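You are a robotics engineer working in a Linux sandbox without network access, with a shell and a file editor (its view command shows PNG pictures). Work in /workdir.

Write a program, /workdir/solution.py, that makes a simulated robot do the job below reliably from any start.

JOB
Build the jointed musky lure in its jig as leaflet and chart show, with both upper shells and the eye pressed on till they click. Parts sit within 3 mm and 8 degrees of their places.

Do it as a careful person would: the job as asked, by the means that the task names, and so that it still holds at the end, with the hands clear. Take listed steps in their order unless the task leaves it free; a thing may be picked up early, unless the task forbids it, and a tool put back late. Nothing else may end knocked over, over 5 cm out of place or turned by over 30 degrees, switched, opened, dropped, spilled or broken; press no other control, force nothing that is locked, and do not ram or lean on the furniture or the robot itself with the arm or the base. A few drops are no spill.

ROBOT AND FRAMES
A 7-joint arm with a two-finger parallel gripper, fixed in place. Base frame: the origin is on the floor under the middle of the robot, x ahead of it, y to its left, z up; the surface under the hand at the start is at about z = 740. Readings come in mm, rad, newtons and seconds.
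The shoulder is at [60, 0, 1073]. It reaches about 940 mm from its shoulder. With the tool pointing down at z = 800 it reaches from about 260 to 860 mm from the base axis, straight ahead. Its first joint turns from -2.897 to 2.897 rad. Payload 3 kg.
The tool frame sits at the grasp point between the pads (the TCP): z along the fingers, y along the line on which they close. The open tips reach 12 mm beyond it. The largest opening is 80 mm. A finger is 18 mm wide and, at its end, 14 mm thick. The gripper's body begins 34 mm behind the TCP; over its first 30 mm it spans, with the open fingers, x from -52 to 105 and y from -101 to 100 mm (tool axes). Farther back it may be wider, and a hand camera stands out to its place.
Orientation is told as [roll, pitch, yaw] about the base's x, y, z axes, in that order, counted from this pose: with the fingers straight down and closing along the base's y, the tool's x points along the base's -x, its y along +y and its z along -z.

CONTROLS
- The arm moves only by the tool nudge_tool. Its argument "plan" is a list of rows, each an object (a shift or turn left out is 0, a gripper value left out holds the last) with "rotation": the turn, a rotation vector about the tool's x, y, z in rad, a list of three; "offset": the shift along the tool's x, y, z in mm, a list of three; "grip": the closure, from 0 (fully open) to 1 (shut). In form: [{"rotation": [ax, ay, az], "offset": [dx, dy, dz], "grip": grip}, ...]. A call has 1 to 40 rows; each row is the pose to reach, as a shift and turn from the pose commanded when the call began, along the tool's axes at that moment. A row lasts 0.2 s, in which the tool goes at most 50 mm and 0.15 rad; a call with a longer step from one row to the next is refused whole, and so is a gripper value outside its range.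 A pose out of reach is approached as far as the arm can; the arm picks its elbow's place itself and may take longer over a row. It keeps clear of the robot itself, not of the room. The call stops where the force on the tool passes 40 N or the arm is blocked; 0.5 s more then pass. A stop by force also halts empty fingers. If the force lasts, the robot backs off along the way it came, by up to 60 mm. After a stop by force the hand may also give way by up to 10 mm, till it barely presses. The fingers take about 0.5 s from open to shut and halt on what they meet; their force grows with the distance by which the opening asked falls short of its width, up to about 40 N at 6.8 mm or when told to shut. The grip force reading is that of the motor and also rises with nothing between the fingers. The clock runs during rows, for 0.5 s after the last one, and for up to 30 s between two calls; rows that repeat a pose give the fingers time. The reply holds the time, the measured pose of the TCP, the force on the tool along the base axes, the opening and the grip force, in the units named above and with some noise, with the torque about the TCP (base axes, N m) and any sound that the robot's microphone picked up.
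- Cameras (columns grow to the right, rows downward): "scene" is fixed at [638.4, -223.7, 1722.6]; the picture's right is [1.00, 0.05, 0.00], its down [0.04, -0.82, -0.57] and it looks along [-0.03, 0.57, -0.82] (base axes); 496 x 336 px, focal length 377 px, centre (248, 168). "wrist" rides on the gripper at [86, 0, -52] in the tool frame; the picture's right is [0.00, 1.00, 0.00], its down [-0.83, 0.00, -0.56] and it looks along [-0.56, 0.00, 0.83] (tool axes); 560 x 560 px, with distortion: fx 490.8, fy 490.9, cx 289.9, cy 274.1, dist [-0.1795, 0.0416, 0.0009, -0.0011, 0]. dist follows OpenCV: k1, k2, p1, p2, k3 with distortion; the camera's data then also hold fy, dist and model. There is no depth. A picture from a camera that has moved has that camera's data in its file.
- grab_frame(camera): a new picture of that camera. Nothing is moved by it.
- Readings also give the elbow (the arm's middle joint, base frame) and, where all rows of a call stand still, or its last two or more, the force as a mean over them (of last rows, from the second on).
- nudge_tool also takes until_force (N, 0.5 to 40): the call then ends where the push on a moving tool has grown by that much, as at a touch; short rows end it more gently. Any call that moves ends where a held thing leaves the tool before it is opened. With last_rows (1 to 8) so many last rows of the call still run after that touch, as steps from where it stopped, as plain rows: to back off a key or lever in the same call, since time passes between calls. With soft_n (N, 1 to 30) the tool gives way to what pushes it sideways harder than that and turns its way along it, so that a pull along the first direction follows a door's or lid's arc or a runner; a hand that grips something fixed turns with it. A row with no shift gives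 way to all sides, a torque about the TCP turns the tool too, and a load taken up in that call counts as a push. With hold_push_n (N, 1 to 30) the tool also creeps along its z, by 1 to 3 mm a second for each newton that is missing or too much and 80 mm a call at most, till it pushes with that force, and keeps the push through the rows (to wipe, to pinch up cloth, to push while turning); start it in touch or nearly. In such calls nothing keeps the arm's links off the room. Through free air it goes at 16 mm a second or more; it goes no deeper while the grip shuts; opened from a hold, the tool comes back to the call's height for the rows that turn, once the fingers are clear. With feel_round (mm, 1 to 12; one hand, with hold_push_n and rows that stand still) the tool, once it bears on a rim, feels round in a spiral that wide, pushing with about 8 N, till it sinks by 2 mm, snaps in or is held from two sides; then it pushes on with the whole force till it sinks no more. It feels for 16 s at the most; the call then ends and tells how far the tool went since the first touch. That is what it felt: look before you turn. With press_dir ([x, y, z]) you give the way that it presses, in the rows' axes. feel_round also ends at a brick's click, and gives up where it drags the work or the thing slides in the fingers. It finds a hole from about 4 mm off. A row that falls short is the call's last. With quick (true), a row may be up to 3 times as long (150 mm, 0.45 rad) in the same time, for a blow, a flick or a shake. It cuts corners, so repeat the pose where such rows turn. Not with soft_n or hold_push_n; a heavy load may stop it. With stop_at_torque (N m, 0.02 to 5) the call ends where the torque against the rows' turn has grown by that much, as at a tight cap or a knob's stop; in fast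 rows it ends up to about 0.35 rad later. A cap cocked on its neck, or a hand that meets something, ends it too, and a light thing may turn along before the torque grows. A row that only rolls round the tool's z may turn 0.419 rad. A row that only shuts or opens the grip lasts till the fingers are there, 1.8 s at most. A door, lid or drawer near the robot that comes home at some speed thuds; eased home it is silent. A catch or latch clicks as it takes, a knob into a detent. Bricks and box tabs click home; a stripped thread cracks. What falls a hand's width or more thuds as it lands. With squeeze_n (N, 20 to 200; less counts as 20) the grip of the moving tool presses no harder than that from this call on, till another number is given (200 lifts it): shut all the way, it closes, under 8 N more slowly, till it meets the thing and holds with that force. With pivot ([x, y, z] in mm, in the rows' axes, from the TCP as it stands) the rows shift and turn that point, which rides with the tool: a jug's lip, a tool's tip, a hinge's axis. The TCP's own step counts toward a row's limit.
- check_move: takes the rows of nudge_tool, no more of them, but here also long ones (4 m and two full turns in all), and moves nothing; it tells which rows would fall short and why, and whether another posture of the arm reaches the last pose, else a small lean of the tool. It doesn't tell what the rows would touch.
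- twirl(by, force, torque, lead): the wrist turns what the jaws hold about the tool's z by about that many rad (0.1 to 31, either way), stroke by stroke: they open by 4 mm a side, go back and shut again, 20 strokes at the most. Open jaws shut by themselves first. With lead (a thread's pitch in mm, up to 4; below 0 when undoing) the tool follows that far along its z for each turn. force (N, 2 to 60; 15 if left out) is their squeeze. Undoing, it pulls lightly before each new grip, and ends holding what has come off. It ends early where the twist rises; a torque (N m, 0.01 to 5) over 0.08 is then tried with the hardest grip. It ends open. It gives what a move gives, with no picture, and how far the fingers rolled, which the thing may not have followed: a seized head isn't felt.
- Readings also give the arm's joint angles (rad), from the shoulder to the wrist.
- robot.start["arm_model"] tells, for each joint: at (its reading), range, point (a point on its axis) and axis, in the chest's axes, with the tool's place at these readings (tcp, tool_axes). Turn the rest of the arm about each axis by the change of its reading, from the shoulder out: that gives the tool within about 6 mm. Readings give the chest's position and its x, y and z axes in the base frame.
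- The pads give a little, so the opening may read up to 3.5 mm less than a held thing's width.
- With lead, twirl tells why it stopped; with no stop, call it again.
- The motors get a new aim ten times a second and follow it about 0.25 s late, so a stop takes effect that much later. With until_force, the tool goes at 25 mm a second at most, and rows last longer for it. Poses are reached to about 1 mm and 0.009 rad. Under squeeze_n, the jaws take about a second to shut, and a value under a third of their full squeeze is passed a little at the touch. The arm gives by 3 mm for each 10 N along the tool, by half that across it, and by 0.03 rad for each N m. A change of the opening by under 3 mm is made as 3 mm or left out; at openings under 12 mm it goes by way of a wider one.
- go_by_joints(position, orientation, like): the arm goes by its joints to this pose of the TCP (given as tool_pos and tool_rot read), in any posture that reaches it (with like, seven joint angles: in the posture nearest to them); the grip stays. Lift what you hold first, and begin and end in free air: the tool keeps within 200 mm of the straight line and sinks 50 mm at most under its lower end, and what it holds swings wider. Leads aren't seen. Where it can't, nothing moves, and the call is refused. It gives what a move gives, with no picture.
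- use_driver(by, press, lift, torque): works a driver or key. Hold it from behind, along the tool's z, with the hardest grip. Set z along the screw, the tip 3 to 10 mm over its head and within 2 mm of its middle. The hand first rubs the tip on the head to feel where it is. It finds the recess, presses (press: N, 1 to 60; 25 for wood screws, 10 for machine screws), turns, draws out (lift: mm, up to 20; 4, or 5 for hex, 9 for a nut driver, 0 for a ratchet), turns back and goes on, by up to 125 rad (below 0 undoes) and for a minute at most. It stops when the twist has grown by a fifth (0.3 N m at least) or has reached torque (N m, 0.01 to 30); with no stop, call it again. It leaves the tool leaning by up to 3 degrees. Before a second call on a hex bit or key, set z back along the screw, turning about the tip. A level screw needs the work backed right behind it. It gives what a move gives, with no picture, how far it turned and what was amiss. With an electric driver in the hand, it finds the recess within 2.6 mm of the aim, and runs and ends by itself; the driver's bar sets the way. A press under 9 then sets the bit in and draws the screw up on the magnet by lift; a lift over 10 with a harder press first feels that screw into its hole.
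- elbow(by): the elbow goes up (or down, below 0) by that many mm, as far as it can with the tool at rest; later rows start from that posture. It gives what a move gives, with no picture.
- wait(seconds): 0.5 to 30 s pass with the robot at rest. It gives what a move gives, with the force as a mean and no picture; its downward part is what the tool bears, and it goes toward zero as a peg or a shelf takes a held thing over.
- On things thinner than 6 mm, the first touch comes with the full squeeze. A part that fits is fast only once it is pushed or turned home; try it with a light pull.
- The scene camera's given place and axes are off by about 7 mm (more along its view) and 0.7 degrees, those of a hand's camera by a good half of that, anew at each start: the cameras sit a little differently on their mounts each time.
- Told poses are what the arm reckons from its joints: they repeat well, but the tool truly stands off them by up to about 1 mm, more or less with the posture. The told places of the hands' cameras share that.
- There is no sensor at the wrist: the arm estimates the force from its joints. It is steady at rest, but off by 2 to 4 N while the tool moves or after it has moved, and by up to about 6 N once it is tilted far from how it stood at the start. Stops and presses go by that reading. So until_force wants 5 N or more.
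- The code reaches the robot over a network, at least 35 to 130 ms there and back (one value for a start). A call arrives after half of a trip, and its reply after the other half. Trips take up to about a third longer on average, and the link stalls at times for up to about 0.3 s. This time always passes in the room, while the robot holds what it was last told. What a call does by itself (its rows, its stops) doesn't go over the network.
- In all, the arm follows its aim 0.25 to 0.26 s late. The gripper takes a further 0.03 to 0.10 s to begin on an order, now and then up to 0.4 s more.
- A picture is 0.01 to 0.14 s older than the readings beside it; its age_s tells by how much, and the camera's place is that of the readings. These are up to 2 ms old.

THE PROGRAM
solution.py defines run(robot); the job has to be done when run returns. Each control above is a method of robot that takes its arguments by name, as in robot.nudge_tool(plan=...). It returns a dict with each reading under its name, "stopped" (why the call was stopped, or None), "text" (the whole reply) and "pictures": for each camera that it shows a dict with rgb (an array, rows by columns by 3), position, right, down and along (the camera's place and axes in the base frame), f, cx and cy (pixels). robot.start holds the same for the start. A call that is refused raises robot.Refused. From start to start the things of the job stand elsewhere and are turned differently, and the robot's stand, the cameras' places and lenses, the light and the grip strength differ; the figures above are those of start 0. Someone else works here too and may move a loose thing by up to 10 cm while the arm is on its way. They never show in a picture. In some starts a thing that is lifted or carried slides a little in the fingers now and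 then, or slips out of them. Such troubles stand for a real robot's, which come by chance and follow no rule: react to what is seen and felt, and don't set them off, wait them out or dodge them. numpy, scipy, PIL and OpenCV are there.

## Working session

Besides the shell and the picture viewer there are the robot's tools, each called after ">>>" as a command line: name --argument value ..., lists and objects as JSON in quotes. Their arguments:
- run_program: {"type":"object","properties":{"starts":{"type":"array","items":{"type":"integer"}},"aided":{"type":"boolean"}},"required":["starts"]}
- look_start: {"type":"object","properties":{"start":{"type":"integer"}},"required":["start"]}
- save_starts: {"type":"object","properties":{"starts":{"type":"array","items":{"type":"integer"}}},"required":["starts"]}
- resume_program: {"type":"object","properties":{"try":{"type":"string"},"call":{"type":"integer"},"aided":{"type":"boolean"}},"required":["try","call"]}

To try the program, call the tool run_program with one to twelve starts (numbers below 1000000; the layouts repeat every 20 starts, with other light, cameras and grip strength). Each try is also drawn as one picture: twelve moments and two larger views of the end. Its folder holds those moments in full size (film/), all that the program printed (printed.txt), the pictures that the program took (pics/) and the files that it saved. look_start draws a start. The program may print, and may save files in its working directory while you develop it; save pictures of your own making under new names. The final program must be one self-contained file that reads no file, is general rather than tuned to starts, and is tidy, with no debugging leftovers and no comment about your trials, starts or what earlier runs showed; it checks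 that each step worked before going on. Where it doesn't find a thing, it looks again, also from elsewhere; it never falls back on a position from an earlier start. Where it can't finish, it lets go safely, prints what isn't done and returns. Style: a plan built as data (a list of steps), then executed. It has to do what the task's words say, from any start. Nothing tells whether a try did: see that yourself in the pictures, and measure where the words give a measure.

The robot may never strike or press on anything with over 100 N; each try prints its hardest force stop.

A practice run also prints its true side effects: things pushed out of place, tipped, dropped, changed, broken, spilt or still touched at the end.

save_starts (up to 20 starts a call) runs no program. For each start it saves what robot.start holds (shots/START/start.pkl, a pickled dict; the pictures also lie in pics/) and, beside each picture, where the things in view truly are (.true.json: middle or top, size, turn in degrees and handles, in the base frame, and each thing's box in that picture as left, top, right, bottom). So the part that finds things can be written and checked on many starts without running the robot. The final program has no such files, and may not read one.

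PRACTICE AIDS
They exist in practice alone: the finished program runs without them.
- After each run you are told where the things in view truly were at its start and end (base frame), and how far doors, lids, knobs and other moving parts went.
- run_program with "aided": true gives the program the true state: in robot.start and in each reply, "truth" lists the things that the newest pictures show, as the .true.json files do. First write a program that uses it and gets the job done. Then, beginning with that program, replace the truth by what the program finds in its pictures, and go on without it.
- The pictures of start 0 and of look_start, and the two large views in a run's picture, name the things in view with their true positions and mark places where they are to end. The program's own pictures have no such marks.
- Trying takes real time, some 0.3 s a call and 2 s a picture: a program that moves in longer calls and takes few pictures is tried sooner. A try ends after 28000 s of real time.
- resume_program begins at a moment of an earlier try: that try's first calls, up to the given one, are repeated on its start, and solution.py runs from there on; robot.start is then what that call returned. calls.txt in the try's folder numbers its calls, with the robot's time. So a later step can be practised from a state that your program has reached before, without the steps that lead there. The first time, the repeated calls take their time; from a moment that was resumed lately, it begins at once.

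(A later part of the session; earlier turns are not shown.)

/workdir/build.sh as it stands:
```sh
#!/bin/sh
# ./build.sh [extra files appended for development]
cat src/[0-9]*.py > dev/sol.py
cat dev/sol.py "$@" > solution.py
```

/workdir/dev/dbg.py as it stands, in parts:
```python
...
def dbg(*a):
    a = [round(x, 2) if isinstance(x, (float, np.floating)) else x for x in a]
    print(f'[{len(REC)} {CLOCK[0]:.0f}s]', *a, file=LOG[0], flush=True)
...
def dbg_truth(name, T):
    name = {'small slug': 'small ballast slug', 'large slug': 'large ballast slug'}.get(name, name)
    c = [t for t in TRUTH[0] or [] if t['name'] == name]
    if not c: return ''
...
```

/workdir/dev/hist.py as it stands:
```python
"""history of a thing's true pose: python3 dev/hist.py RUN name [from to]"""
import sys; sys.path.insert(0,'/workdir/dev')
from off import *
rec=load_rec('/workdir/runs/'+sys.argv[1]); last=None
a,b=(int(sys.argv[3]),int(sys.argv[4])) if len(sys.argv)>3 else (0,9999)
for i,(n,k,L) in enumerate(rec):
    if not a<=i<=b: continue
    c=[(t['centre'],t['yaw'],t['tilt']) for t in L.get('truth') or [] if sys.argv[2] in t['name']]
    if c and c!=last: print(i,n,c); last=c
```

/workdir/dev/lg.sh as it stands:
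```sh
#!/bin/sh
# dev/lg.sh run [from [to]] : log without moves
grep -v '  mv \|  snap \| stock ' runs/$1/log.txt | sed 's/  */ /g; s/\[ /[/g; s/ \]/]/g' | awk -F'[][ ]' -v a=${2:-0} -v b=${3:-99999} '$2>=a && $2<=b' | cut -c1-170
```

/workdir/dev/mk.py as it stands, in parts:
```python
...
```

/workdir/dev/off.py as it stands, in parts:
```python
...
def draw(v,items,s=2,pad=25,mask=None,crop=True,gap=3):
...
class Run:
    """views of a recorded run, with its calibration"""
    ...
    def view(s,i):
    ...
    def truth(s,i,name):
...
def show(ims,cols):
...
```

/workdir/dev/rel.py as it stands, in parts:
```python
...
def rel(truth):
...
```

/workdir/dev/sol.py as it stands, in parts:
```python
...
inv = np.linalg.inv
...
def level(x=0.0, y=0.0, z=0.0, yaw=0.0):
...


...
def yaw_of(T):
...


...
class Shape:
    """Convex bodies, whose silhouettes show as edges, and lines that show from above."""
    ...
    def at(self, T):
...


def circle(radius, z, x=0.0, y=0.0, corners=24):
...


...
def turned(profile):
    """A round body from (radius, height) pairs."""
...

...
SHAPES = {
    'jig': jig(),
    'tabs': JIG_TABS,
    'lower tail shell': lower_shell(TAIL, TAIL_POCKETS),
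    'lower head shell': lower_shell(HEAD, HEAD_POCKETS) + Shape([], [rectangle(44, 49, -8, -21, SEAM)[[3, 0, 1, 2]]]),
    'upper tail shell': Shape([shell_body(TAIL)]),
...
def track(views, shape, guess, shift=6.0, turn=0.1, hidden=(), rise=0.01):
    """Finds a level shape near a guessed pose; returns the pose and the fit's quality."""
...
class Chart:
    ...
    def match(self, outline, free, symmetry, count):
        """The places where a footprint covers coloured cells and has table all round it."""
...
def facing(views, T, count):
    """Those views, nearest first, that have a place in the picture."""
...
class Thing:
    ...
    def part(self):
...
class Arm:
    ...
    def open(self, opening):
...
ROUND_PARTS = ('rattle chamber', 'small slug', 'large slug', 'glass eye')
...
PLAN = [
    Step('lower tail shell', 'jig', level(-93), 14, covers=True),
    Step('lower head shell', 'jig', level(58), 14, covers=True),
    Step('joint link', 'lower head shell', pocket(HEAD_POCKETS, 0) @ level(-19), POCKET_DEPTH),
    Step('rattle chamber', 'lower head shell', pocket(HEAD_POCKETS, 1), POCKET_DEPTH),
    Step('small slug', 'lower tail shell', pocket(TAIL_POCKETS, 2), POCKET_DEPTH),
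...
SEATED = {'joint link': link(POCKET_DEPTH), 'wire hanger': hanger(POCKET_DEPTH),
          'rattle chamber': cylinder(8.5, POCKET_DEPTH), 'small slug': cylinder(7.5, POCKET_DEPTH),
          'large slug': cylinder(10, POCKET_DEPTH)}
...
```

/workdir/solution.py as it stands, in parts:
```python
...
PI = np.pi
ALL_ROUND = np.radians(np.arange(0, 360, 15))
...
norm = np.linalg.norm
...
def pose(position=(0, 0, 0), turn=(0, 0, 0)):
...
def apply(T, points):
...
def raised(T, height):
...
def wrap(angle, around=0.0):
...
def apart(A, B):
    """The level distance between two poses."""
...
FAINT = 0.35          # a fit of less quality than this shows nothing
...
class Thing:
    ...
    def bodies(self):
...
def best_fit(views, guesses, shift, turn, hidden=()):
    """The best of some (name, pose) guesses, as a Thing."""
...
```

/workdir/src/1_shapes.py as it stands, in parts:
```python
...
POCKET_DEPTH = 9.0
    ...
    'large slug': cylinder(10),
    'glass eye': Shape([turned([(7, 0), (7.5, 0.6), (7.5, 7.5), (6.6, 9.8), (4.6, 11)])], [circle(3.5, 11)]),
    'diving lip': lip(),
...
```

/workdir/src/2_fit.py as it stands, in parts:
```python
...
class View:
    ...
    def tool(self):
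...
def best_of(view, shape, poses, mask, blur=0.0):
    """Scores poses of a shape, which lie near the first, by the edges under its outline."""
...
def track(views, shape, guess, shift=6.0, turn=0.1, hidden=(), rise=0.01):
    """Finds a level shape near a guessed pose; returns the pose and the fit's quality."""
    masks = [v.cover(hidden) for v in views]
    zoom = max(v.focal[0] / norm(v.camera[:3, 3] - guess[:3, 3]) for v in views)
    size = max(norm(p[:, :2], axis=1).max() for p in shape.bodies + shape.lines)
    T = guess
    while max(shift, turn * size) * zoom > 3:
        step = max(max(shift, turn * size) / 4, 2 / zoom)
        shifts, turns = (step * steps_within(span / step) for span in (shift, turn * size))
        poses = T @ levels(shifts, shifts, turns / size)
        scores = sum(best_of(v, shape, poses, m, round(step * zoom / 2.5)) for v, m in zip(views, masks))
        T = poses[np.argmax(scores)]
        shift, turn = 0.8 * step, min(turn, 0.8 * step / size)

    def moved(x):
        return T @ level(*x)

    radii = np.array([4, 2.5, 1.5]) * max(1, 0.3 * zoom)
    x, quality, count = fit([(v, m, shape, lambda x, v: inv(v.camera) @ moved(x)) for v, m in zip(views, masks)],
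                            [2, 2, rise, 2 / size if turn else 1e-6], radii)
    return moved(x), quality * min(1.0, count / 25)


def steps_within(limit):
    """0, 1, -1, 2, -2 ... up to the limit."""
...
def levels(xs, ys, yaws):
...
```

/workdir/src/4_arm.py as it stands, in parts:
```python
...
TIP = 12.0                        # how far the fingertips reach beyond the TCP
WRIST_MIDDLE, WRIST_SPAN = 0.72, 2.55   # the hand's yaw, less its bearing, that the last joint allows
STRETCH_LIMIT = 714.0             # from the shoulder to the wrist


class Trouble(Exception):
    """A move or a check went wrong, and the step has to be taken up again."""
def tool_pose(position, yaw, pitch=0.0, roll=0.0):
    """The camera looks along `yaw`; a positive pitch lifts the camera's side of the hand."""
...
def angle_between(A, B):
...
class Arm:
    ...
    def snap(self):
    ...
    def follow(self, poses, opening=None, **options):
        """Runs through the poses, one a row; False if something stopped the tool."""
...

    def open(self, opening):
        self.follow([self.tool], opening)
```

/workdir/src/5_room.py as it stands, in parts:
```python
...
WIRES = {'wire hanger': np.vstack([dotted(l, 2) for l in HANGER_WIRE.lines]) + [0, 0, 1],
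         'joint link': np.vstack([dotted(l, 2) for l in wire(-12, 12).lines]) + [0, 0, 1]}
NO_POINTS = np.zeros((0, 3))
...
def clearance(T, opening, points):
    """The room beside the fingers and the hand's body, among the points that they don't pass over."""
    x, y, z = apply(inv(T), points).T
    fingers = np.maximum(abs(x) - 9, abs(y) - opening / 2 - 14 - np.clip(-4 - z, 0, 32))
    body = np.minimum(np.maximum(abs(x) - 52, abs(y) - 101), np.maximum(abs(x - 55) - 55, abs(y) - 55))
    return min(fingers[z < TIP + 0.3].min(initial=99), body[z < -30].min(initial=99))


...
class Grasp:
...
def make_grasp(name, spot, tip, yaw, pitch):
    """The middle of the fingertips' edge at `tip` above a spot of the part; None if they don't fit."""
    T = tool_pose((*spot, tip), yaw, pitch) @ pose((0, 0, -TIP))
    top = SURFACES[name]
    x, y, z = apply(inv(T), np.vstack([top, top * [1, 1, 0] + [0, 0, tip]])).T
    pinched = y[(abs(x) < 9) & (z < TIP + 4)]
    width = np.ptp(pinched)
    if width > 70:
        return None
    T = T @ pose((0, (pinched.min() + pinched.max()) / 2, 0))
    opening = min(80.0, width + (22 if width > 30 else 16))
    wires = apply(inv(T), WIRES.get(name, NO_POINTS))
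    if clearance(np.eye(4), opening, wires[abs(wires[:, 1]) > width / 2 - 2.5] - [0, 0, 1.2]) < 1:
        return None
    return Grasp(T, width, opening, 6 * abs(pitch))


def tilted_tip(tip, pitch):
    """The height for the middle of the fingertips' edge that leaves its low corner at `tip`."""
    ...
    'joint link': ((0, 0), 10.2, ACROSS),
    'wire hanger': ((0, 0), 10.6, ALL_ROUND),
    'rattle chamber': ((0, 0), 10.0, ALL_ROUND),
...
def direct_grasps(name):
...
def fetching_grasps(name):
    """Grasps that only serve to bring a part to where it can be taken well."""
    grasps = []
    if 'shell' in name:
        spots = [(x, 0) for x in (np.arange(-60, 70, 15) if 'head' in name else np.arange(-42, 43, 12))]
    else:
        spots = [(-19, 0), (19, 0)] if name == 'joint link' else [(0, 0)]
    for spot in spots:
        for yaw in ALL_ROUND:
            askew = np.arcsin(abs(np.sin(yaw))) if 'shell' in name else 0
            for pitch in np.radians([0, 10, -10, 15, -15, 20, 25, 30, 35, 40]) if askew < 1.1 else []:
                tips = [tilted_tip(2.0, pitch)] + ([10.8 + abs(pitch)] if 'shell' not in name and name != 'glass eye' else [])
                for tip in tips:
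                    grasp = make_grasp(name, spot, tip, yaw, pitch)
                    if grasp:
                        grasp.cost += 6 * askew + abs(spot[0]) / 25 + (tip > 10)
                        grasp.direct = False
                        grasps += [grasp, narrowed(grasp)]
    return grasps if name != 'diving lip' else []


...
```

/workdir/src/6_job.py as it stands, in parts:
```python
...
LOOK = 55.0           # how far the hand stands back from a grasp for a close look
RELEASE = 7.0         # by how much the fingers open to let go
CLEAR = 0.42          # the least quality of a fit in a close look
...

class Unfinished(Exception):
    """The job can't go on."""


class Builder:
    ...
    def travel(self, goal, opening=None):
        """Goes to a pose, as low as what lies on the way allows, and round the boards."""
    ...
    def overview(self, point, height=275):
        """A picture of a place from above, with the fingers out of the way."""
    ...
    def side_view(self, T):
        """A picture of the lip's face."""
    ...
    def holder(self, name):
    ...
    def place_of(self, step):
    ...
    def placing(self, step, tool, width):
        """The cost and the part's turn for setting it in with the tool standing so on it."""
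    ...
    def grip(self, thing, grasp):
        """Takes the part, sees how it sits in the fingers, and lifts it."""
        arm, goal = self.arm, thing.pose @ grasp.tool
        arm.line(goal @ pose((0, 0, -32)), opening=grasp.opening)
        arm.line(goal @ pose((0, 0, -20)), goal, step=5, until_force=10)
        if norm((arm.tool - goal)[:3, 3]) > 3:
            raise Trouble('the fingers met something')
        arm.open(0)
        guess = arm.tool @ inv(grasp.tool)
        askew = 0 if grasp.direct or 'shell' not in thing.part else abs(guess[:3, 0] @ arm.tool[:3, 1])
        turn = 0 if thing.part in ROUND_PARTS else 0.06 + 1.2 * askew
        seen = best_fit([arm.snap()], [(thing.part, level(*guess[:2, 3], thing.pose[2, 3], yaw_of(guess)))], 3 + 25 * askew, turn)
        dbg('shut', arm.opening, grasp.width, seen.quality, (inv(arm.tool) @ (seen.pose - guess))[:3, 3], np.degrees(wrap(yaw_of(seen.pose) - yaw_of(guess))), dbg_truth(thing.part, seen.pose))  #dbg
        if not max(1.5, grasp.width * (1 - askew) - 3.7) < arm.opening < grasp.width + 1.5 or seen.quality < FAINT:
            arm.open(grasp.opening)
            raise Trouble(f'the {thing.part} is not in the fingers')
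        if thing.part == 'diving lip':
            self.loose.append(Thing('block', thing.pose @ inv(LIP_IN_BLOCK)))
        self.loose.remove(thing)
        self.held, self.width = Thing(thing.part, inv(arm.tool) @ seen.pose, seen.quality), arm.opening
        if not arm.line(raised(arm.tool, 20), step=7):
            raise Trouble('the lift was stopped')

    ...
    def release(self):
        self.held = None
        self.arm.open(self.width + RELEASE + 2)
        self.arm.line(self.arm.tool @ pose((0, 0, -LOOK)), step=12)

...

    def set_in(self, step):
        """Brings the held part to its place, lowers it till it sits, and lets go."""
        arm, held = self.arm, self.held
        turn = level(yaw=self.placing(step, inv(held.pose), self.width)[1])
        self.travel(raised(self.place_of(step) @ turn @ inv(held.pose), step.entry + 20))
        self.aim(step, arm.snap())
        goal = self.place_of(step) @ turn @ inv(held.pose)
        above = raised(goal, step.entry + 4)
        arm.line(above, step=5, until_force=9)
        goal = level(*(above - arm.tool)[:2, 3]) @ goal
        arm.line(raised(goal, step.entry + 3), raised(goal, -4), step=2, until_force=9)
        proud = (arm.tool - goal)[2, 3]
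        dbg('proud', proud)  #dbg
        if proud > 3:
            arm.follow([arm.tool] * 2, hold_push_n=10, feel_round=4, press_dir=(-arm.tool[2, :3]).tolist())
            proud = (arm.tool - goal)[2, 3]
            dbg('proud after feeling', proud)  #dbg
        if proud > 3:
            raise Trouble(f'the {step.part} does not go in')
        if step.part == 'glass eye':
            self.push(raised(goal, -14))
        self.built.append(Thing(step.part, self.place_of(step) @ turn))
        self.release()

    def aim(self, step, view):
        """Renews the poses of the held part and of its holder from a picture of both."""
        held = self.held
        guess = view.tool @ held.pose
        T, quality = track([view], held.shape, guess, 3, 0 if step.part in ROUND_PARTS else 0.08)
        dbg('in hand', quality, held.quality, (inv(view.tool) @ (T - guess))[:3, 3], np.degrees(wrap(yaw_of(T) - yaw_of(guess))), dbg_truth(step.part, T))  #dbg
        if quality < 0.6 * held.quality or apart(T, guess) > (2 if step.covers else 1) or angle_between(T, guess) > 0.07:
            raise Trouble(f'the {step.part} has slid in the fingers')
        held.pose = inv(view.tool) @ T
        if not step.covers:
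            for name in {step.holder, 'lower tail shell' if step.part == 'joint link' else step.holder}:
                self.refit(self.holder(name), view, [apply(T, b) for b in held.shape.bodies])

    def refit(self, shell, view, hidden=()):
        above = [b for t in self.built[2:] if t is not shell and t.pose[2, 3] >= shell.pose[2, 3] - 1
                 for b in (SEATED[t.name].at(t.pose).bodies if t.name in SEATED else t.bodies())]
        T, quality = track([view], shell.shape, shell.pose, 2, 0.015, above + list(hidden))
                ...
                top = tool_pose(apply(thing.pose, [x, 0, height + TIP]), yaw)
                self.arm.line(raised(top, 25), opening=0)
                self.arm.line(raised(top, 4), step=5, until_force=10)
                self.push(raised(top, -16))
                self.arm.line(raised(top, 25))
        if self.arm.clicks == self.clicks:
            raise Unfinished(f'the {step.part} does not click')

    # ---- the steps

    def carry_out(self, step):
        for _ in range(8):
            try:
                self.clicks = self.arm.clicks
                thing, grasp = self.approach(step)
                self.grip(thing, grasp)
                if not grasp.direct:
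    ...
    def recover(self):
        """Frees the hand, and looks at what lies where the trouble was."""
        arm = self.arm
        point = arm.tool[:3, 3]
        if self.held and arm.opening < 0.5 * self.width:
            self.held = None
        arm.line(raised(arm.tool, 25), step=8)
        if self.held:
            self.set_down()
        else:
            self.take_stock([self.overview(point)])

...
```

```bash
cd /workdir
cat > dev/t19.py <<'E'
"""check statistics: each insert against its seat on the refitted shell"""
import sys,re; sys.path.insert(0,'/workdir/dev')
from off import *
from rel import rel
for run in sys.argv[1:]:
    r=Run(run); lines=open(f'runs/{run}/log.txt').read().split('\n'); n=0
    for line in lines:
        m=re.match(r'\[(\d+) \d+s\] check (.*?) [01]\.',line)
        if not m: continue
        i=int(m.group(1)); n+=1
        if not 3<=n<=10: continue
        if r.rec[i-2][0]=='grab_frame' and r.rec[i-1][0]=='nudge_tool' and r.rec[i-1][1]['plan'][0].get('grip')==0: i-=2
        v=r.view(i); step=PLAN[n-1]
        tr=r.truth(i,step.holder)[0]
        S=track([v],SHAPES[step.holder],tr,3,0.02)[0]
        others=[(s,S@s.seat) for s in PLAN[2:n] if s.holder==step.holder]
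        hid=lambda me:[b for s,T in others if s is not me for b in SEATED[s.part].at(T).bodies]
        S,q=track([v],SHAPES[step.holder],S,1,0.01,hid(None))
        out=[]
        for s,_ in others:
            P=S@s.seat
            if not facing([v],P@level(z=8),1): continue
            T,qq=track([v],SEATED[s.part],P,4,0 if s.part in ROUND_PARTS else 0.15)
            d=(inv(P)@T); out.append(f"{'*' if s is step else ''}{s.part.split()[-1][:4]} q{qq:.2f} ({d[0,3]:.1f},{d[1,3]:.1f},{np.degrees(yaw_of(d)):.0f})")
        print(run[4:],i,f'{q:.2f}',' | '.join(out))
E
python3 dev/t19.py 012_start0 012_start1 012_start2 012_start16
```

```text
start0 79 0.81 *link q0.58 (-0.3,0.7,1)
start0 93 0.80 *cham q0.71 (-0.9,0.5,0)
start0 107 0.71 *slug q0.71 (-1.1,0.3,0)
start0 121 0.69 link q0.73 (-0.2,0.5,1) | cham q0.37 (-1.4,1.4,0) | *slug q0.71 (-0.1,0.9,-0)
start0 135 0.82 slug q0.71 (-0.6,0.5,-0) | *hang q0.64 (0.8,-0.1,3)
start0 149 0.72 slug q0.69 (-0.9,0.6,0) | hang q0.66 (0.7,0.8,1) | *hang q0.57 (-0.8,-1.0,-1)
start0 163 0.74 slug q0.72 (-0.7,0.8,-0) | *hang q0.55 (-0.1,-1.0,2)
start0 177 0.73 hang q0.60 (-0.7,-0.7,2) | *hang q0.51 (0.6,1.4,-1)
start1 112 0.75 *link q0.72 (0.3,-0.3,-1)
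start1 127 0.93 link q0.75 (0.4,-0.4,-1) | *cham q0.76 (-0.6,-0.1,0)
start1 141 0.84 *slug q0.73 (-0.8,-0.1,-0)
start1 155 0.83 cham q0.77 (0.3,0.1,-0) | *slug q0.68 (-0.1,0.5,0)
start1 169 0.83 slug q0.73 (-0.4,0.4,-0) | *hang q0.65 (-0.8,-0.6,2)
start1 183 0.82 slug q0.70 (-0.7,0.9,-0) | hang q0.73 (-0.6,0.8,1) | *hang q0.64 (-0.8,0.4,-3)
start1 197 0.85 slug q0.72 (-0.7,0.6,0) | *hang q0.62 (-0.5,0.5,-1)
start1 213 0.79 hang q0.61 (-1.2,0.8,-0) | *hang q0.63 (0.6,0.9,-0)
start2 83 0.90 *link q0.76 (0.4,0.9,1)
start2 97 0.86 *cham q0.76 (-0.1,0.5,0)
start2 111 0.85 *slug q0.76 (-0.3,-0.1,-0)
start2 125 0.86 cham q0.73 (0.2,0.6,0) | *slug q0.71 (-0.6,0.9,-0)
start2 139 0.83 slug q0.71 (0.3,0.2,-0) | *hang q0.65 (-0.1,-0.3,0)
start2 153 0.87 slug q0.72 (-0.8,0.8,-0) | hang q0.75 (-0.7,0.8,1) | *hang q0.61 (0.5,0.1,1)
start2 167 0.84 slug q0.77 (-0.5,0.6,-0) | *hang q0.58 (0.1,-0.1,-0)
start2 224 0.80 hang q0.65 (-0.4,-0.0,1) | *hang q0.60 (0.4,1.4,-2)
start16 68 0.74 *link q0.70 (0.5,0.2,-1)
start16 82 0.94 link q0.67 (0.0,0.2,-1) | *cham q0.84 (0.5,-0.2,0)
start16 118 0.80 *slug q0.75 (0.0,0.9,0)
start16 133 0.74 link q0.61 (-0.3,0.4,-3) | cham q0.77 (-0.2,-0.1,-0) | *slug q0.74 (0.1,0.8,-0)
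start16 148 0.82 slug q0.73 (0.5,1.2,-0) | *hang q0.64 (-0.1,-1.0,1)
start16 162 0.81 slug q0.74 (-0.2,0.6,0) | hang q0.72 (-0.6,0.9,2) | *hang q0.33 (2.6,0.2,9)
start16 189 0.84 slug q0.75 (0.1,0.8,0) | *hang q0.61 (0.1,-0.8,-0)
start16 214 0.75 *hang q0.64 (0.6,-0.0,-0)
```

```bash
cd /workdir && for r in 011_start3 012_start0 012_start1 012_start2; do dev/lg.sh $r | awk '/===== glass eye/{f=1} f' | grep -v choose; done; grep -c 'left the tool' runs/01[12]*/log.txt; grep -h 'TROUBLE' runs/01[12]*/log.txt | sed 's/.*TROUBLE//' | sort | uniq -c
```

```text
[675 1079s] ===== glass eye
[677 1082s] look glass eye 0.95 moved [-0.62 0.11] -0.0 | true [-0.6 2.1] dz 0.0 dyaw -158 tilt 0
[681 1086s] shut 13.5 14.84 0.88 [-0.41 -0.06 0.45] -0.0 | true [0.4 1.9] dz 0.0 dyaw -159 tilt 0
[684 1090s] in hand 0.87 0.88 [0.01 0.02 -0.] -0.0 | true [0.5 2.8] dz -0.1 dyaw -159 tilt 0
[684 1090s] refit upper head shell 0.62 [0.51 0.11] 0.4 | true [0.5 2.1] dz 0.0 dyaw 0 tilt 0
[686 1094s] proud 0.94
[690 1100s] check glass eye 0.94 [-0.88 -0.44] -0.0 | true [-0.3 2.1] dz 0.2 dyaw -160 tilt 0
[271 427s] ===== glass eye
[273 430s] look glass eye 0.94 moved [-0.68 -0.15] 0.0 | true [-0.9 0.3] dz -0.0 dyaw -48 tilt 0
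[277 434s] shut 13.8 14.84 0.94 [1.63 0.45 -0.] 0.0 | true [0.1 -0.3] dz -0.0 dyaw -48 tilt 0
[280 438s] in hand 0.86 0.94 [-0.07 -0.08 0.] 0.0 | true [-0.3 0.2] dz -0.2 dyaw -48 tilt 0
[280 438s] refit upper head shell 0.49 [1.28 0.5] 0.87 | true [-0.6 1.4] dz 0.0 dyaw 1 tilt 0
[282 442s] proud 0.66
[286 448s] check glass eye 0.96 [-0.47 -0.2] 0.0 | true [-0.8 0.9] dz 0.2 dyaw -48 tilt 0
[275 441s] ===== glass eye
[277 444s] look glass eye 0.91 moved [-0.51 -0.03] -0.0 | true [0.7 -0.7] dz -0.0 dyaw 61 tilt 0
[281 448s] shut 13.7 14.84 0.73 [1.88 -0.52 0.56] -0.0 | true [0.1 -1.9] dz -0.0 dyaw 61 tilt 0
[284 452s] in hand 0.74 0.73 [-0.02 0.01 0.] -0.0 | true [0.4 -2.1] dz 0.4 dyaw 61 tilt 0
[284 452s] refit upper head shell 0.5 [0.61 -0.51] 0.99 | true [0.5 -0.3] dz -0.0 dyaw 0 tilt 0
[286 456s] proud 4.21
[287 473s] proud after feeling 2.41
[291 478s] check glass eye 0.94 [-0.9 0.16] 0.0 | true [0.5 -0.7] dz 0.2 dyaw 58 tilt 0
[287 452s] ===== glass eye
[289 456s] look glass eye 0.93 moved [-0.53 -0.33] 0.0 | true [-0.3 -2.1] dz -0.0 dyaw -68 tilt 0
[293 460s] shut 13.7 14.84 0.79 [0.61 -0.08 -0.03] -0.0 | true [-0.6 -2.6] dz -0.0 dyaw -68 tilt 0
[296 466s] in hand 0.77 0.79 [0.05 -0.01 0.] -0.0 | true [-0.3 -3.] dz -0.6 dyaw -67 tilt 0
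[296 466s] refit upper head shell 0.61 [0.14 0.09] -0.23 | true [0.6 -1.8] dz 0.0 dyaw -1 tilt 0
[298 469s] proud 0.96
[302 474s] check glass eye 0.94 [0.22 0.2] 0.0 | true [0.2 -1.8] dz 0.2 dyaw -67 tilt 0
runs/011_start0/log.txt:0
runs/011_start16/log.txt:0
runs/011_start17/log.txt:0
runs/011_start3/log.txt:3
runs/012_start0/log.txt:1
runs/012_start1/log.txt:0
runs/012_start16/log.txt:0
runs/012_start2/log.txt:1
      1  the diving lip does not sit in its place
      1  the diving lip has slid in the fingers
      7  the diving lip is not in the fingers
      1  the joint link does not go in
      2  the lower head shell has slid in the fingers
      2  the lower head shell is not in the fingers
      1  the lower tail shell does not lie still
      2  the lower tail shell does not sit in its place
      2  the lower tail shell is not in the fingers
     14  the lower tail shell is not to be seen
      5  the move was stopped
      1  the upper head shell has slid in the fingers
      2  the upper head shell is not in the fingers
      1  the upper tail shell has slid in the fingers
      1  the wire hanger has slid in the fingers
      8  the wire hanger is not in the fingers
      1  there is no room to take the lower head shell
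      2  there is no room to take the upper head shell
```

```bash
cd /workdir && python3 - <<'E'
import sys; sys.path.insert(0,'dev')
from off import *
ims=[]
for run,i,j in (('012_start0',273,277),('012_start1',277,281),('012_start2',289,293)):
    r=Run(run); a,b=r.view(i),r.view(j)
    T=track([a],SHAPES['glass eye'],r.truth(i,'glass eye')[0],4,0)[0]
    ims+=[draw(a,[(SHAPES['glass eye'],T)],s=4,pad=14,gap=5),draw(b,[(SHAPES['glass eye'],T)],s=3,pad=25,gap=5)]
show(ims,6)
E
```

```text
(no output)
```

View /workdir/dev/a.png

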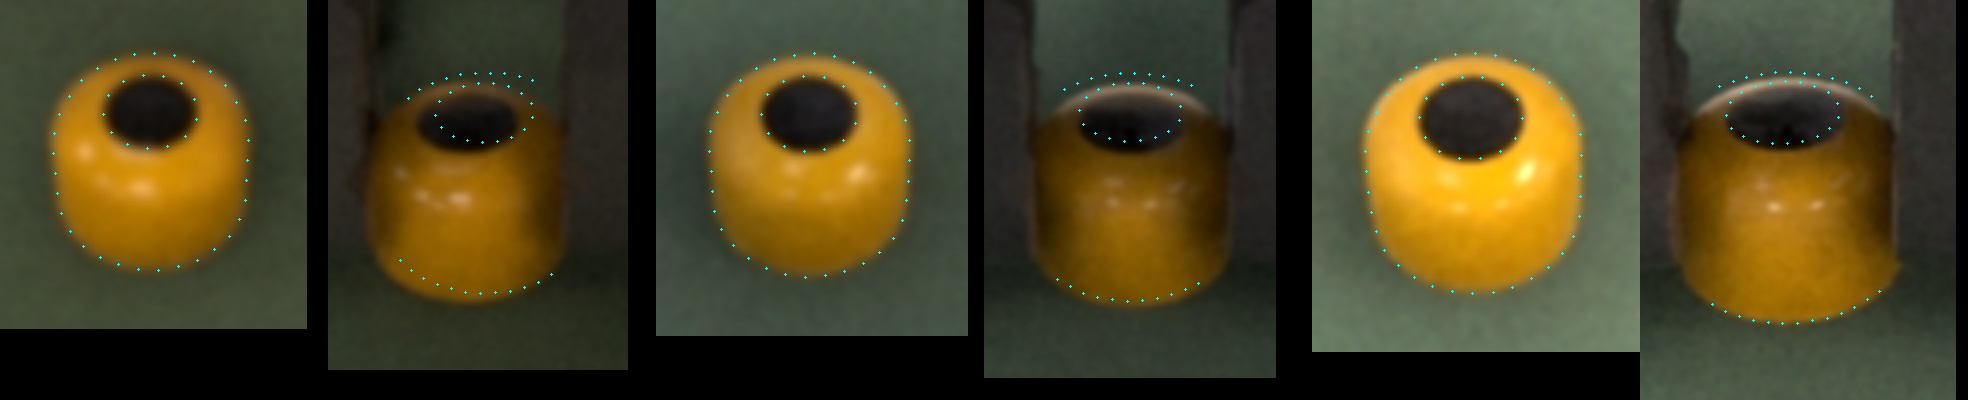

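```bash
cd /workdir && cat > dev/t20.py <<'E'
import sys; sys.path.insert(0,'/workdir/dev')
from off import *
import itertools
V=[]
for run,i,j in (('012_start0',273,277),('012_start1',277,281),('012_start2',289,293)):
    r=Run(run); V.append((r.view(i),r.view(j),r.truth(i,'glass eye')[0]))
res=[]
for top,pr,sh,r2 in itertools.product((10.0,10.3,10.6,11),(3.5,3.8),(6.5,7.5),(6.0,6.6)):
    S=Shape([turned([(7,0),(7.5,.6),(7.5,sh),(r2,top-1.2),(4.2,top)])],[circle(pr,top)])
    q=[];d=[]
    for a,b,T in V:
        A,qa=track([a],S,T,4,0); B,qb=track([b],S,A,2,0); q+=[qa,qb]; d.append((inv(b.tool)@(B-A))[0,3])
    res.append((np.mean(q),top,pr,sh,r2,np.round(q,2),np.round(d,1)))
for r in sorted(res,key=lambda r:-r[0])[:8]: print(*r)
E
python3 dev/t20.py
```

```text
0.9728165168736423 10.6 3.5 7.5 6.6 [0.97 0.98 0.97 0.98 0.98 0.95] [0.9 0.9 0.2]
0.9513354236838478 10.6 3.5 6.5 6.6 [0.92 0.98 0.94 0.98 0.94 0.95] [0.9 0.9 0.2]
0.9327170735166271 10.3 3.5 7.5 6.6 [0.96 0.82 0.98 0.97 0.98 0.89] [ 0.7  0.7 -0. ]
0.9079942973288238 10.3 3.5 6.5 6.6 [0.9  0.82 0.94 0.97 0.93 0.89] [ 0.7  0.8 -0. ]
0.901217915562737 10.6 3.5 7.5 6.0 [0.92 0.79 0.96 0.9  0.96 0.88] [1.  0.9 0.2]
0.8924456210935574 11 3.5 7.5 6.0 [0.9  0.91 0.93 0.81 0.94 0.86] [1.  0.9 0.3]
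0.8850852361793654 10.6 3.8 7.5 6.6 [0.8  0.84 0.85 0.93 0.92 0.97] [0.9 0.8 0.1]
0.8768566966235718 10.3 3.5 7.5 6.0 [0.92 0.71 0.97 0.84 0.97 0.86] [1.1 0.9 0.3]
```

```bash
cd /workdir && python3 - <<'E'
import re
def sub(f,a,b,n=1):
    s=open(f).read(); assert s.count(a)>=1,(f,a); open(f,'w').write(s.replace(a,b) if n==0 else s.replace(a,b,n))
sub('src/1_shapes.py',"(6.6, 9.8), (4.6, 11)])], [circle(3.5, 11)])","(6.6, 9.35), (4.2, 10.55)])], [circle(3.5, 10.55)])")
sub('src/2_fit.py','''    """Finds a level shape near a guessed pose; returns the pose and the fit's quality."""
''','''    """Finds a level shape near a guessed pose; returns the pose and the fit's quality.

    `shift` is how far it may be off: one number, or one for each of its x and y.
    """
''')
sub('src/2_fit.py','''    T = guess
    while max(shift, turn * size) * zoom > 3:
        step = max(max(shift, turn * size) / 4, 2 / zoom)
        shifts, turns = (step * steps_within(span / step) for span in (shift, turn * size))
        poses = T @ levels(shifts, shifts, turns / size)
        scores = sum(best_of(v, shape, poses, m, round(step * zoom / 2.5)) for v, m in zip(views, masks))
        T = poses[np.argmax(scores)]
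        shift, turn = 0.8 * step, min(turn, 0.8 * step / size)
''','''    T, spans = guess, np.r_[np.broadcast_to(shift, 2), turn * size]
    spread = np.insert(np.where(spans > 0, [2, 2, 2 / size], 1e-6), 2, rise)
    while spans.max() * zoom > 3:
        step = max(spans.max() / 4, 2 / zoom)
        xs, ys, turns = (step * steps_within(span / step) for span in spans)
        poses = T @ levels(xs, ys, turns / size)
        scores = sum(best_of(v, shape, poses, m, round(step * zoom / 2.5)) for v, m in zip(views, masks))
        T, spans = poses[np.argmax(scores)], np.minimum(spans, 0.8 * step)
''')
sub('src/2_fit.py',"[2, 2, rise, 2 / size if turn else 1e-6], radii)","spread, radii)")

sub('src/5_room.py','''    x, y, z = apply(inv(T), points).T
    fingers =''','''    points = points[points[:, 2] > T[2, 3] + TIP * T[2, 2] - 9 * abs(T[2, 0]) - 0.3]
    x, y, z = apply(inv(T), points).T
    fingers =''')
sub('src/5_room.py',"""    wires = apply(inv(T), WIRES.get(name, NO_POINTS))
    if clearance(np.eye(4), opening, wires[abs(wires[:, 1]) > width / 2 - 2.5] - [0, 0, 1.2]) < 1:
        return None
    return Grasp(T, width, opening, 6 * abs(pitch))""","""    wires = WIRES.get(name, NO_POINTS)
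    wires = wires[abs(apply(inv(T), wires)[:, 1]) > width / 2 - 2.5]
    if clearance(T, opening, wires + [0, 0, 1.2]) < 1:
        return None
    over_ring = clearance(T, opening, wires[wires[:, 0] > 21] + [0, 0, 4]) < 0
    return Grasp(T, width, opening, 6 * abs(pitch) + 3 * over_ring)""")
sub('src/5_room.py',"'wire hanger': ((0, 0), 10.6, ALL_ROUND),","'wire hanger': ((0, 0), 11.4, ALL_ROUND),")
sub('src/5_room.py',"tips = [tilted_tip(2.0, pitch)] + ([10.8 + abs(pitch)] if","tips = [tilted_tip(2.0, pitch)] + ([11.2 + abs(pitch)] if")

sub('src/4_arm.py','''    def open(self, opening):
''','''    def relax(self):
        """Gives way to the force on the tool, so that nothing springs when the fingers open."""
        force = np.array(self.reply['ft_force'])
        if norm(force) > 5:
            self.line(pose(force * GIVE) @ self.tool, step=1.5)

    def open(self, opening):
''')
sub('src/4_arm.py',"STRETCH_LIMIT = 714.0             # from the shoulder to the wrist\n","STRETCH_LIMIT = 714.0             # from the shoulder to the wrist\nGIVE = np.array([0.15, 0.15, 0.3])      # mm for each newton, with the fingers down\nPADS_GIVE = 1.8\n")

f='src/6_job.py'
sub(f,"RELEASE = 7.0 ","RELEASE = 6.0 ")
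sub(f,"""        turn = 0 if thing.part in ROUND_PARTS else 0.06 + 1.2 * askew
        seen = best_fit([arm.snap()], [(thing.part, level(*guess[:2, 3], thing.pose[2, 3], yaw_of(guess)))], 3 + 25 * askew, turn)
""","""        seen = best_fit([arm.snap()], [(thing.part, level(*guess[:2, 3], thing.pose[2, 3], yaw_of(guess)))],
                        *play(thing.part, 3 + 25 * askew, 0.06 + 1.2 * askew))
""")
sub(f,"""        if thing.part == 'diving lip':
            self.loose.append(Thing('block'""","""        if thing.name == 'block with lip':
            self.loose.append(Thing('block'""")
sub(f,"seen.quality), arm.opening\n","seen.quality), arm.opening + PADS_GIVE\n")
sub(f,"self.arm.open(self.width + RELEASE + 2)","self.arm.open(self.width + RELEASE)")
sub(f,"        if self.held and arm.opening < 0.5 * self.width:","        if self.held and arm.opening < 0.4 * self.width:")
sub(f,'''class Unfinished(Exception):''','''def play(part, shift, turn):
    """The shift and turn that a part can have between the fingers."""
    return ((0, shift), 0) if part == 'diving lip' else (shift, 0 if part in ROUND_PARTS else turn)


class Unfinished(Exception):''')
s=open(f).read()
a=s.index("    def set_in(self, step):"); b=s.index("    # ---- the steps")
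s=s[:a]+'''    def set_in(self, step):
        """Brings the held part to its place, lowers it till it sits, and lets go."""
        arm, held = self.arm, self.held
        turn = level(yaw=self.placing(step, inv(held.pose), self.width)[1])
        self.travel(raised(self.place_of(step) @ turn @ inv(held.pose), step.entry + 20))
        self.aim(step, arm.snap())
        goal = self.place_of(step) @ turn @ inv(held.pose)
        above = raised(goal, step.entry + 4)
        arm.line(above, step=5, until_force=9)
        aimed = level(*(above - arm.tool)[:2, 3]) @ goal

        def proud():
            dbg('proud', (arm.tool - goal)[2, 3])  #dbg
            return (arm.tool - goal)[2, 3] > (3.2 if step.click else 4.5)

        arm.line(raised(aimed, step.entry + 3), raised(aimed, -8), step=2, until_force=15 if step.click else 9)
        if proud():
            arm.follow([arm.tool] * 2, hold_push_n=10, feel_round=2.5 if step.click else 4, press_dir=(-arm.tool[2, :3]).tolist())
            arm.relax()
            if proud():
                raise Trouble(f'the {step.part} does not go in')
            if step.part == 'diving lip':
                slot = self.place_of(step)[:3, 1]
                arm.line(pose(slot * (slot @ (goal - arm.tool)[:3, 3])) @ arm.tool, step=1, until_force=9)
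        if step.click:
            self.push()
        self.built.append(Thing(step.part, self.place_of(step) @ turn))
        self.release()

    def aim(self, step, view):
        """Renews the poses of the held part and of its holder from a picture of both."""
        held = self.held
        guess = view.tool @ held.pose
        T, quality = track([view], held.shape, guess, *play(step.part, 3, 0.08))
        dbg('in hand', quality, held.quality, (inv(view.tool) @ (T - guess))[:3, 3], np.degrees(wrap(yaw_of(T) - yaw_of(guess))), dbg_truth(step.part, T))  #dbg
        if quality < 0.6 * held.quality or apart(T, guess) > (2 if step.entry > POCKET_DEPTH or step.covers else 1) or angle_between(T, guess) > 0.07:
            raise Trouble(f'the {step.part} has slid in the fingers')
        held.pose = inv(view.tool) @ T
        if not step.covers:
            for name in {step.holder, 'lower tail shell' if step.part == 'joint link' else step.holder}:
                self.refit(self.holder(name), view, [apply(T, b) for b in held.shape.bodies])

    def refit(self, shell, view, hidden=()):
        above = [b for t in self.built[2:] if t is not shell and t.pose[2, 3] >= shell.pose[2, 3] - 1
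                 for b in (SEATED[t.name].at(t.pose).bodies if t.name in SEATED else t.bodies())]
        T, quality = track([view], shell.shape, shell.pose, 2, 0.015, above + list(hidden))
        dbg('refit', shell.name, quality, (T - shell.pose)[:2, 3], np.degrees(wrap(yaw_of(T) - yaw_of(shell.pose))), dbg_truth(shell.name, T))  #dbg
        if quality > CLEAR:
            shell.pose = T

    def measure(self, step, thing, view):
        """How far a part lies from its place, and how well its outline fits there."""
        if not step.covers:
            self.refit(self.holder(step.holder), view)
        place = self.place_of(step)
        shape, turn = SEATED.get(step.part, thing.shape), 0.03 if step.covers else 0.15
        T, quality = track([view], shape, level(*place[:3, 3], yaw_of(thing.pose)), 4, 0 if step.part in ROUND_PARTS else turn)
        dbg('check', step.part, quality, (inv(place) @ T)[:2, 3], np.degrees(wrap(yaw_of(T) - yaw_of(thing.pose))), dbg_truth(step.part, T))  #dbg
        if quality > FAINT:
            thing.pose = T
        return apart(T, place), quality

    def check(self, step):
        """Sees that the last part sits in its place; one that stands askew in its pocket is pressed straight."""
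        thing, look = self.built[-1], self.arm.tool
        off, quality = self.measure(step, thing, self.side_view(thing.pose) if step.part == 'diving lip' else self.arm.snap())
        if step.part in SEATED and (off > 1.9 or quality < 0.46):
            for x in (-19, 19) if step.part == 'joint link' else (0,):
                self.touch(apply(self.place_of(step), [x, 0, 16]))
            self.arm.line(look, opening=40)
            off, quality = self.measure(step, thing, self.arm.snap())
        if quality < CLEAR or off > 2.5:
            off, quality = self.measure(step, thing, self.overview(thing.pose[:3, 3], 220))
        if quality < FAINT or off > 2.5:
            self.built.pop()
            if quality > CLEAR:
                self.loose.append(thing)
            raise Trouble(f'the {step.part} does not sit in its place')

    def touch(self, point, press=False):
        """Puts the shut fingers on a point from above, and presses if asked."""
        top = tool_pose(point + [0, 0, TIP], yaw_of(self.arm.tool) + PI)
        self.arm.line(raised(top, 25), opening=0)
        self.arm.line(raised(top, 8), raised(top, -4), step=3, until_force=9)
        if press:
            self.push()
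        self.arm.line(raised(top, 25))

    def push(self):
        """Presses down, harder each time, till there is a click."""
        for force, pace in ((22, 1.5), (36, 1.5)):
            if self.arm.clicks == self.clicks:
                self.arm.line(raised(self.arm.tool, -force * GIVE[2] - 5), step=pace, until_force=force)
                self.arm.relax()

    def press_home(self, step):
        """Presses on a part that has not clicked in the fingers."""
        thing = self.built[-1]
        for x in (0, 25, -25) if step.covers else (0, 0):
            if self.arm.clicks == self.clicks:
                self.touch(apply(thing.pose, [x, 0, thing.shape.bodies[0][:, 2].max()]), press=True)
        if self.arm.clicks == self.clicks:
            raise Unfinished(f'the {step.part} does not click')

'''+s[b:]
open(f,'w').write(s)
E
./build.sh dev/dbg.py && python3 -c "
import solution as s, numpy as np
for g in s.direct_grasps('wire hanger')[::2]:
    if abs(g.tool[2,0])<.01: print(round(np.degrees(s.yaw_of(g.tool))), round(g.cost,2), end=' | ')
print(len(s.direct_grasps('wire hanger')), len(s.fetching_grasps('wire hanger')), len(s.direct_grasps('joint link')), len(s.fetching_grasps('joint link')))
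"; cat dev/t10.py
```

```text
180 1.4 | -165 1.33 | -150 1.13 | -135 0.81 | -120 3.4 | -105 3.0 | -90 3.0 | -75 3.0 | -60 3.0 | -45 0.0 | -30 0.0 | -15 0.0 | 0 0.0 | 15 0.0 | 30 0.0 | 45 0.0 | 60 3.0 | 75 3.0 | 90 3.0 | 105 3.0 | 120 3.4 | 135 0.81 | 150 1.13 | 165 1.33 | 240 376 20 1192
from off import *
import sol
sol.dbg=lambda *a: print(*[round(x,2) if isinstance(x,float) else x for x in a]) if a[0]=='choose' and (a[4]>1 or not a[6]) else None
for s in sys.argv[1:]:
    r=Replay(f'runs/010_start{s}'); b=Builder(r); b.survey()
    for st in PLAN:
        t0=time.time()
        try:
            th,g=b.choose(st,b.candidates(st.part))
            while not g.direct:
                b.loose.remove(th); b.held=Thing(th.part,inv(g.tool)); b.width=g.width; b.arm.tool=th.pose@g.tool
                th.pose=b.free_spot(b.candidates(st.part)[:1] if th.part!=st.part else ()); print('   to',th.pose[:2,3]); b.loose.append(th); b.held=None; th,g=b.choose(st,b.candidates(st.part))
            b.loose.remove(th)
        except Trouble as e: print('!!',e)
        b.built.append(Thing(st.part,b.place_of(st))); 
        if time.time()-t0>1: print('    cpu',round(time.time()-t0,1))
```

```bash
cd /workdir && python3 - <<'E'
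def sub(f,a,b):
    s=open(f).read(); assert s.count(a)>=1,(f,a); open(f,'w').write(s.replace(a,b,1))
sub('src/5_room.py',"'wire hanger': ((0, 0), 11.4, ALL_ROUND),","'wire hanger': ((0, 0), 11.4, np.radians([s * a for a in (8, 25, 42, 53, 65, 90, 115, 127, 138, 155, 172) for s in (1, -1)])),")
E
./build.sh dev/dbg.py && cd dev && cd .. && PYTHONPATH=dev python3 dev/t10.py 3 16 2>&1 | cut -c1-150; python3 -m pyflakes solution.py 2>&1 | head
```

```text
Traceback (most recent call last):
  File "/workdir/dev/t10.py", line 1, in <module>
    from off import *
  File "/workdir/dev/off.py", line 4, in <module>
    from sol import *
  File "/workdir/dev/sol.py", line 13, in <module>
    import cv2
ModuleNotFoundError: No module named 'cv2'
python3.13: No module named pyflakes
```

```bash
cd /workdir && python3 dev/t10.py 3 16 2>&1 | cut -c1-150
```

```text
choose joint link [298.02 794.93] cost 1.93 direct False open 27.8 [  0.   -10.     6.12]
   to [155.95 713.58]
choose wire hanger [575.06 499.88] cost 2.08 direct True open 27.89 [  0.    10.   107.49]
choose wire hanger [335.73 748.02] cost 2.27 direct True open 27.89 [  0.    10.   104.25]
choose wire hanger [357.95 812.14] cost 4.14 direct False open 27.8 [  0.    30.   169.06]
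   to [340.6  663.07]
choose upper head shell [828.05 260.89] cost 4.19 direct False open 80.0 [  0.    20.   120.36]
   to [643.21 140.95]
choose upper tail shell [828.04 183.16] cost 0.84 direct False open 58.43 [ 0.    0.   -1.45]
   to [718.1   50.02]
choose small slug [931.39 151.49] cost 5.8 direct False open 30.84 [  0.    40.   170.05]
   to [688.96 -36.19]
    cpu 1.3
choose wire hanger [498.95 568.7 ] cost 1.78 direct True open 27.89 [ 0.   10.   83.87]
choose wire hanger [646.9  578.15] cost 2.41 direct False open 28.0 [  0.   -15.    -8.88]
   to [443.44 609.41]
choose wire hanger [433.39 747.98] cost 4.4 direct False open 28.0 [  0.    30.   124.79]
   to [359.02 654.97]
```

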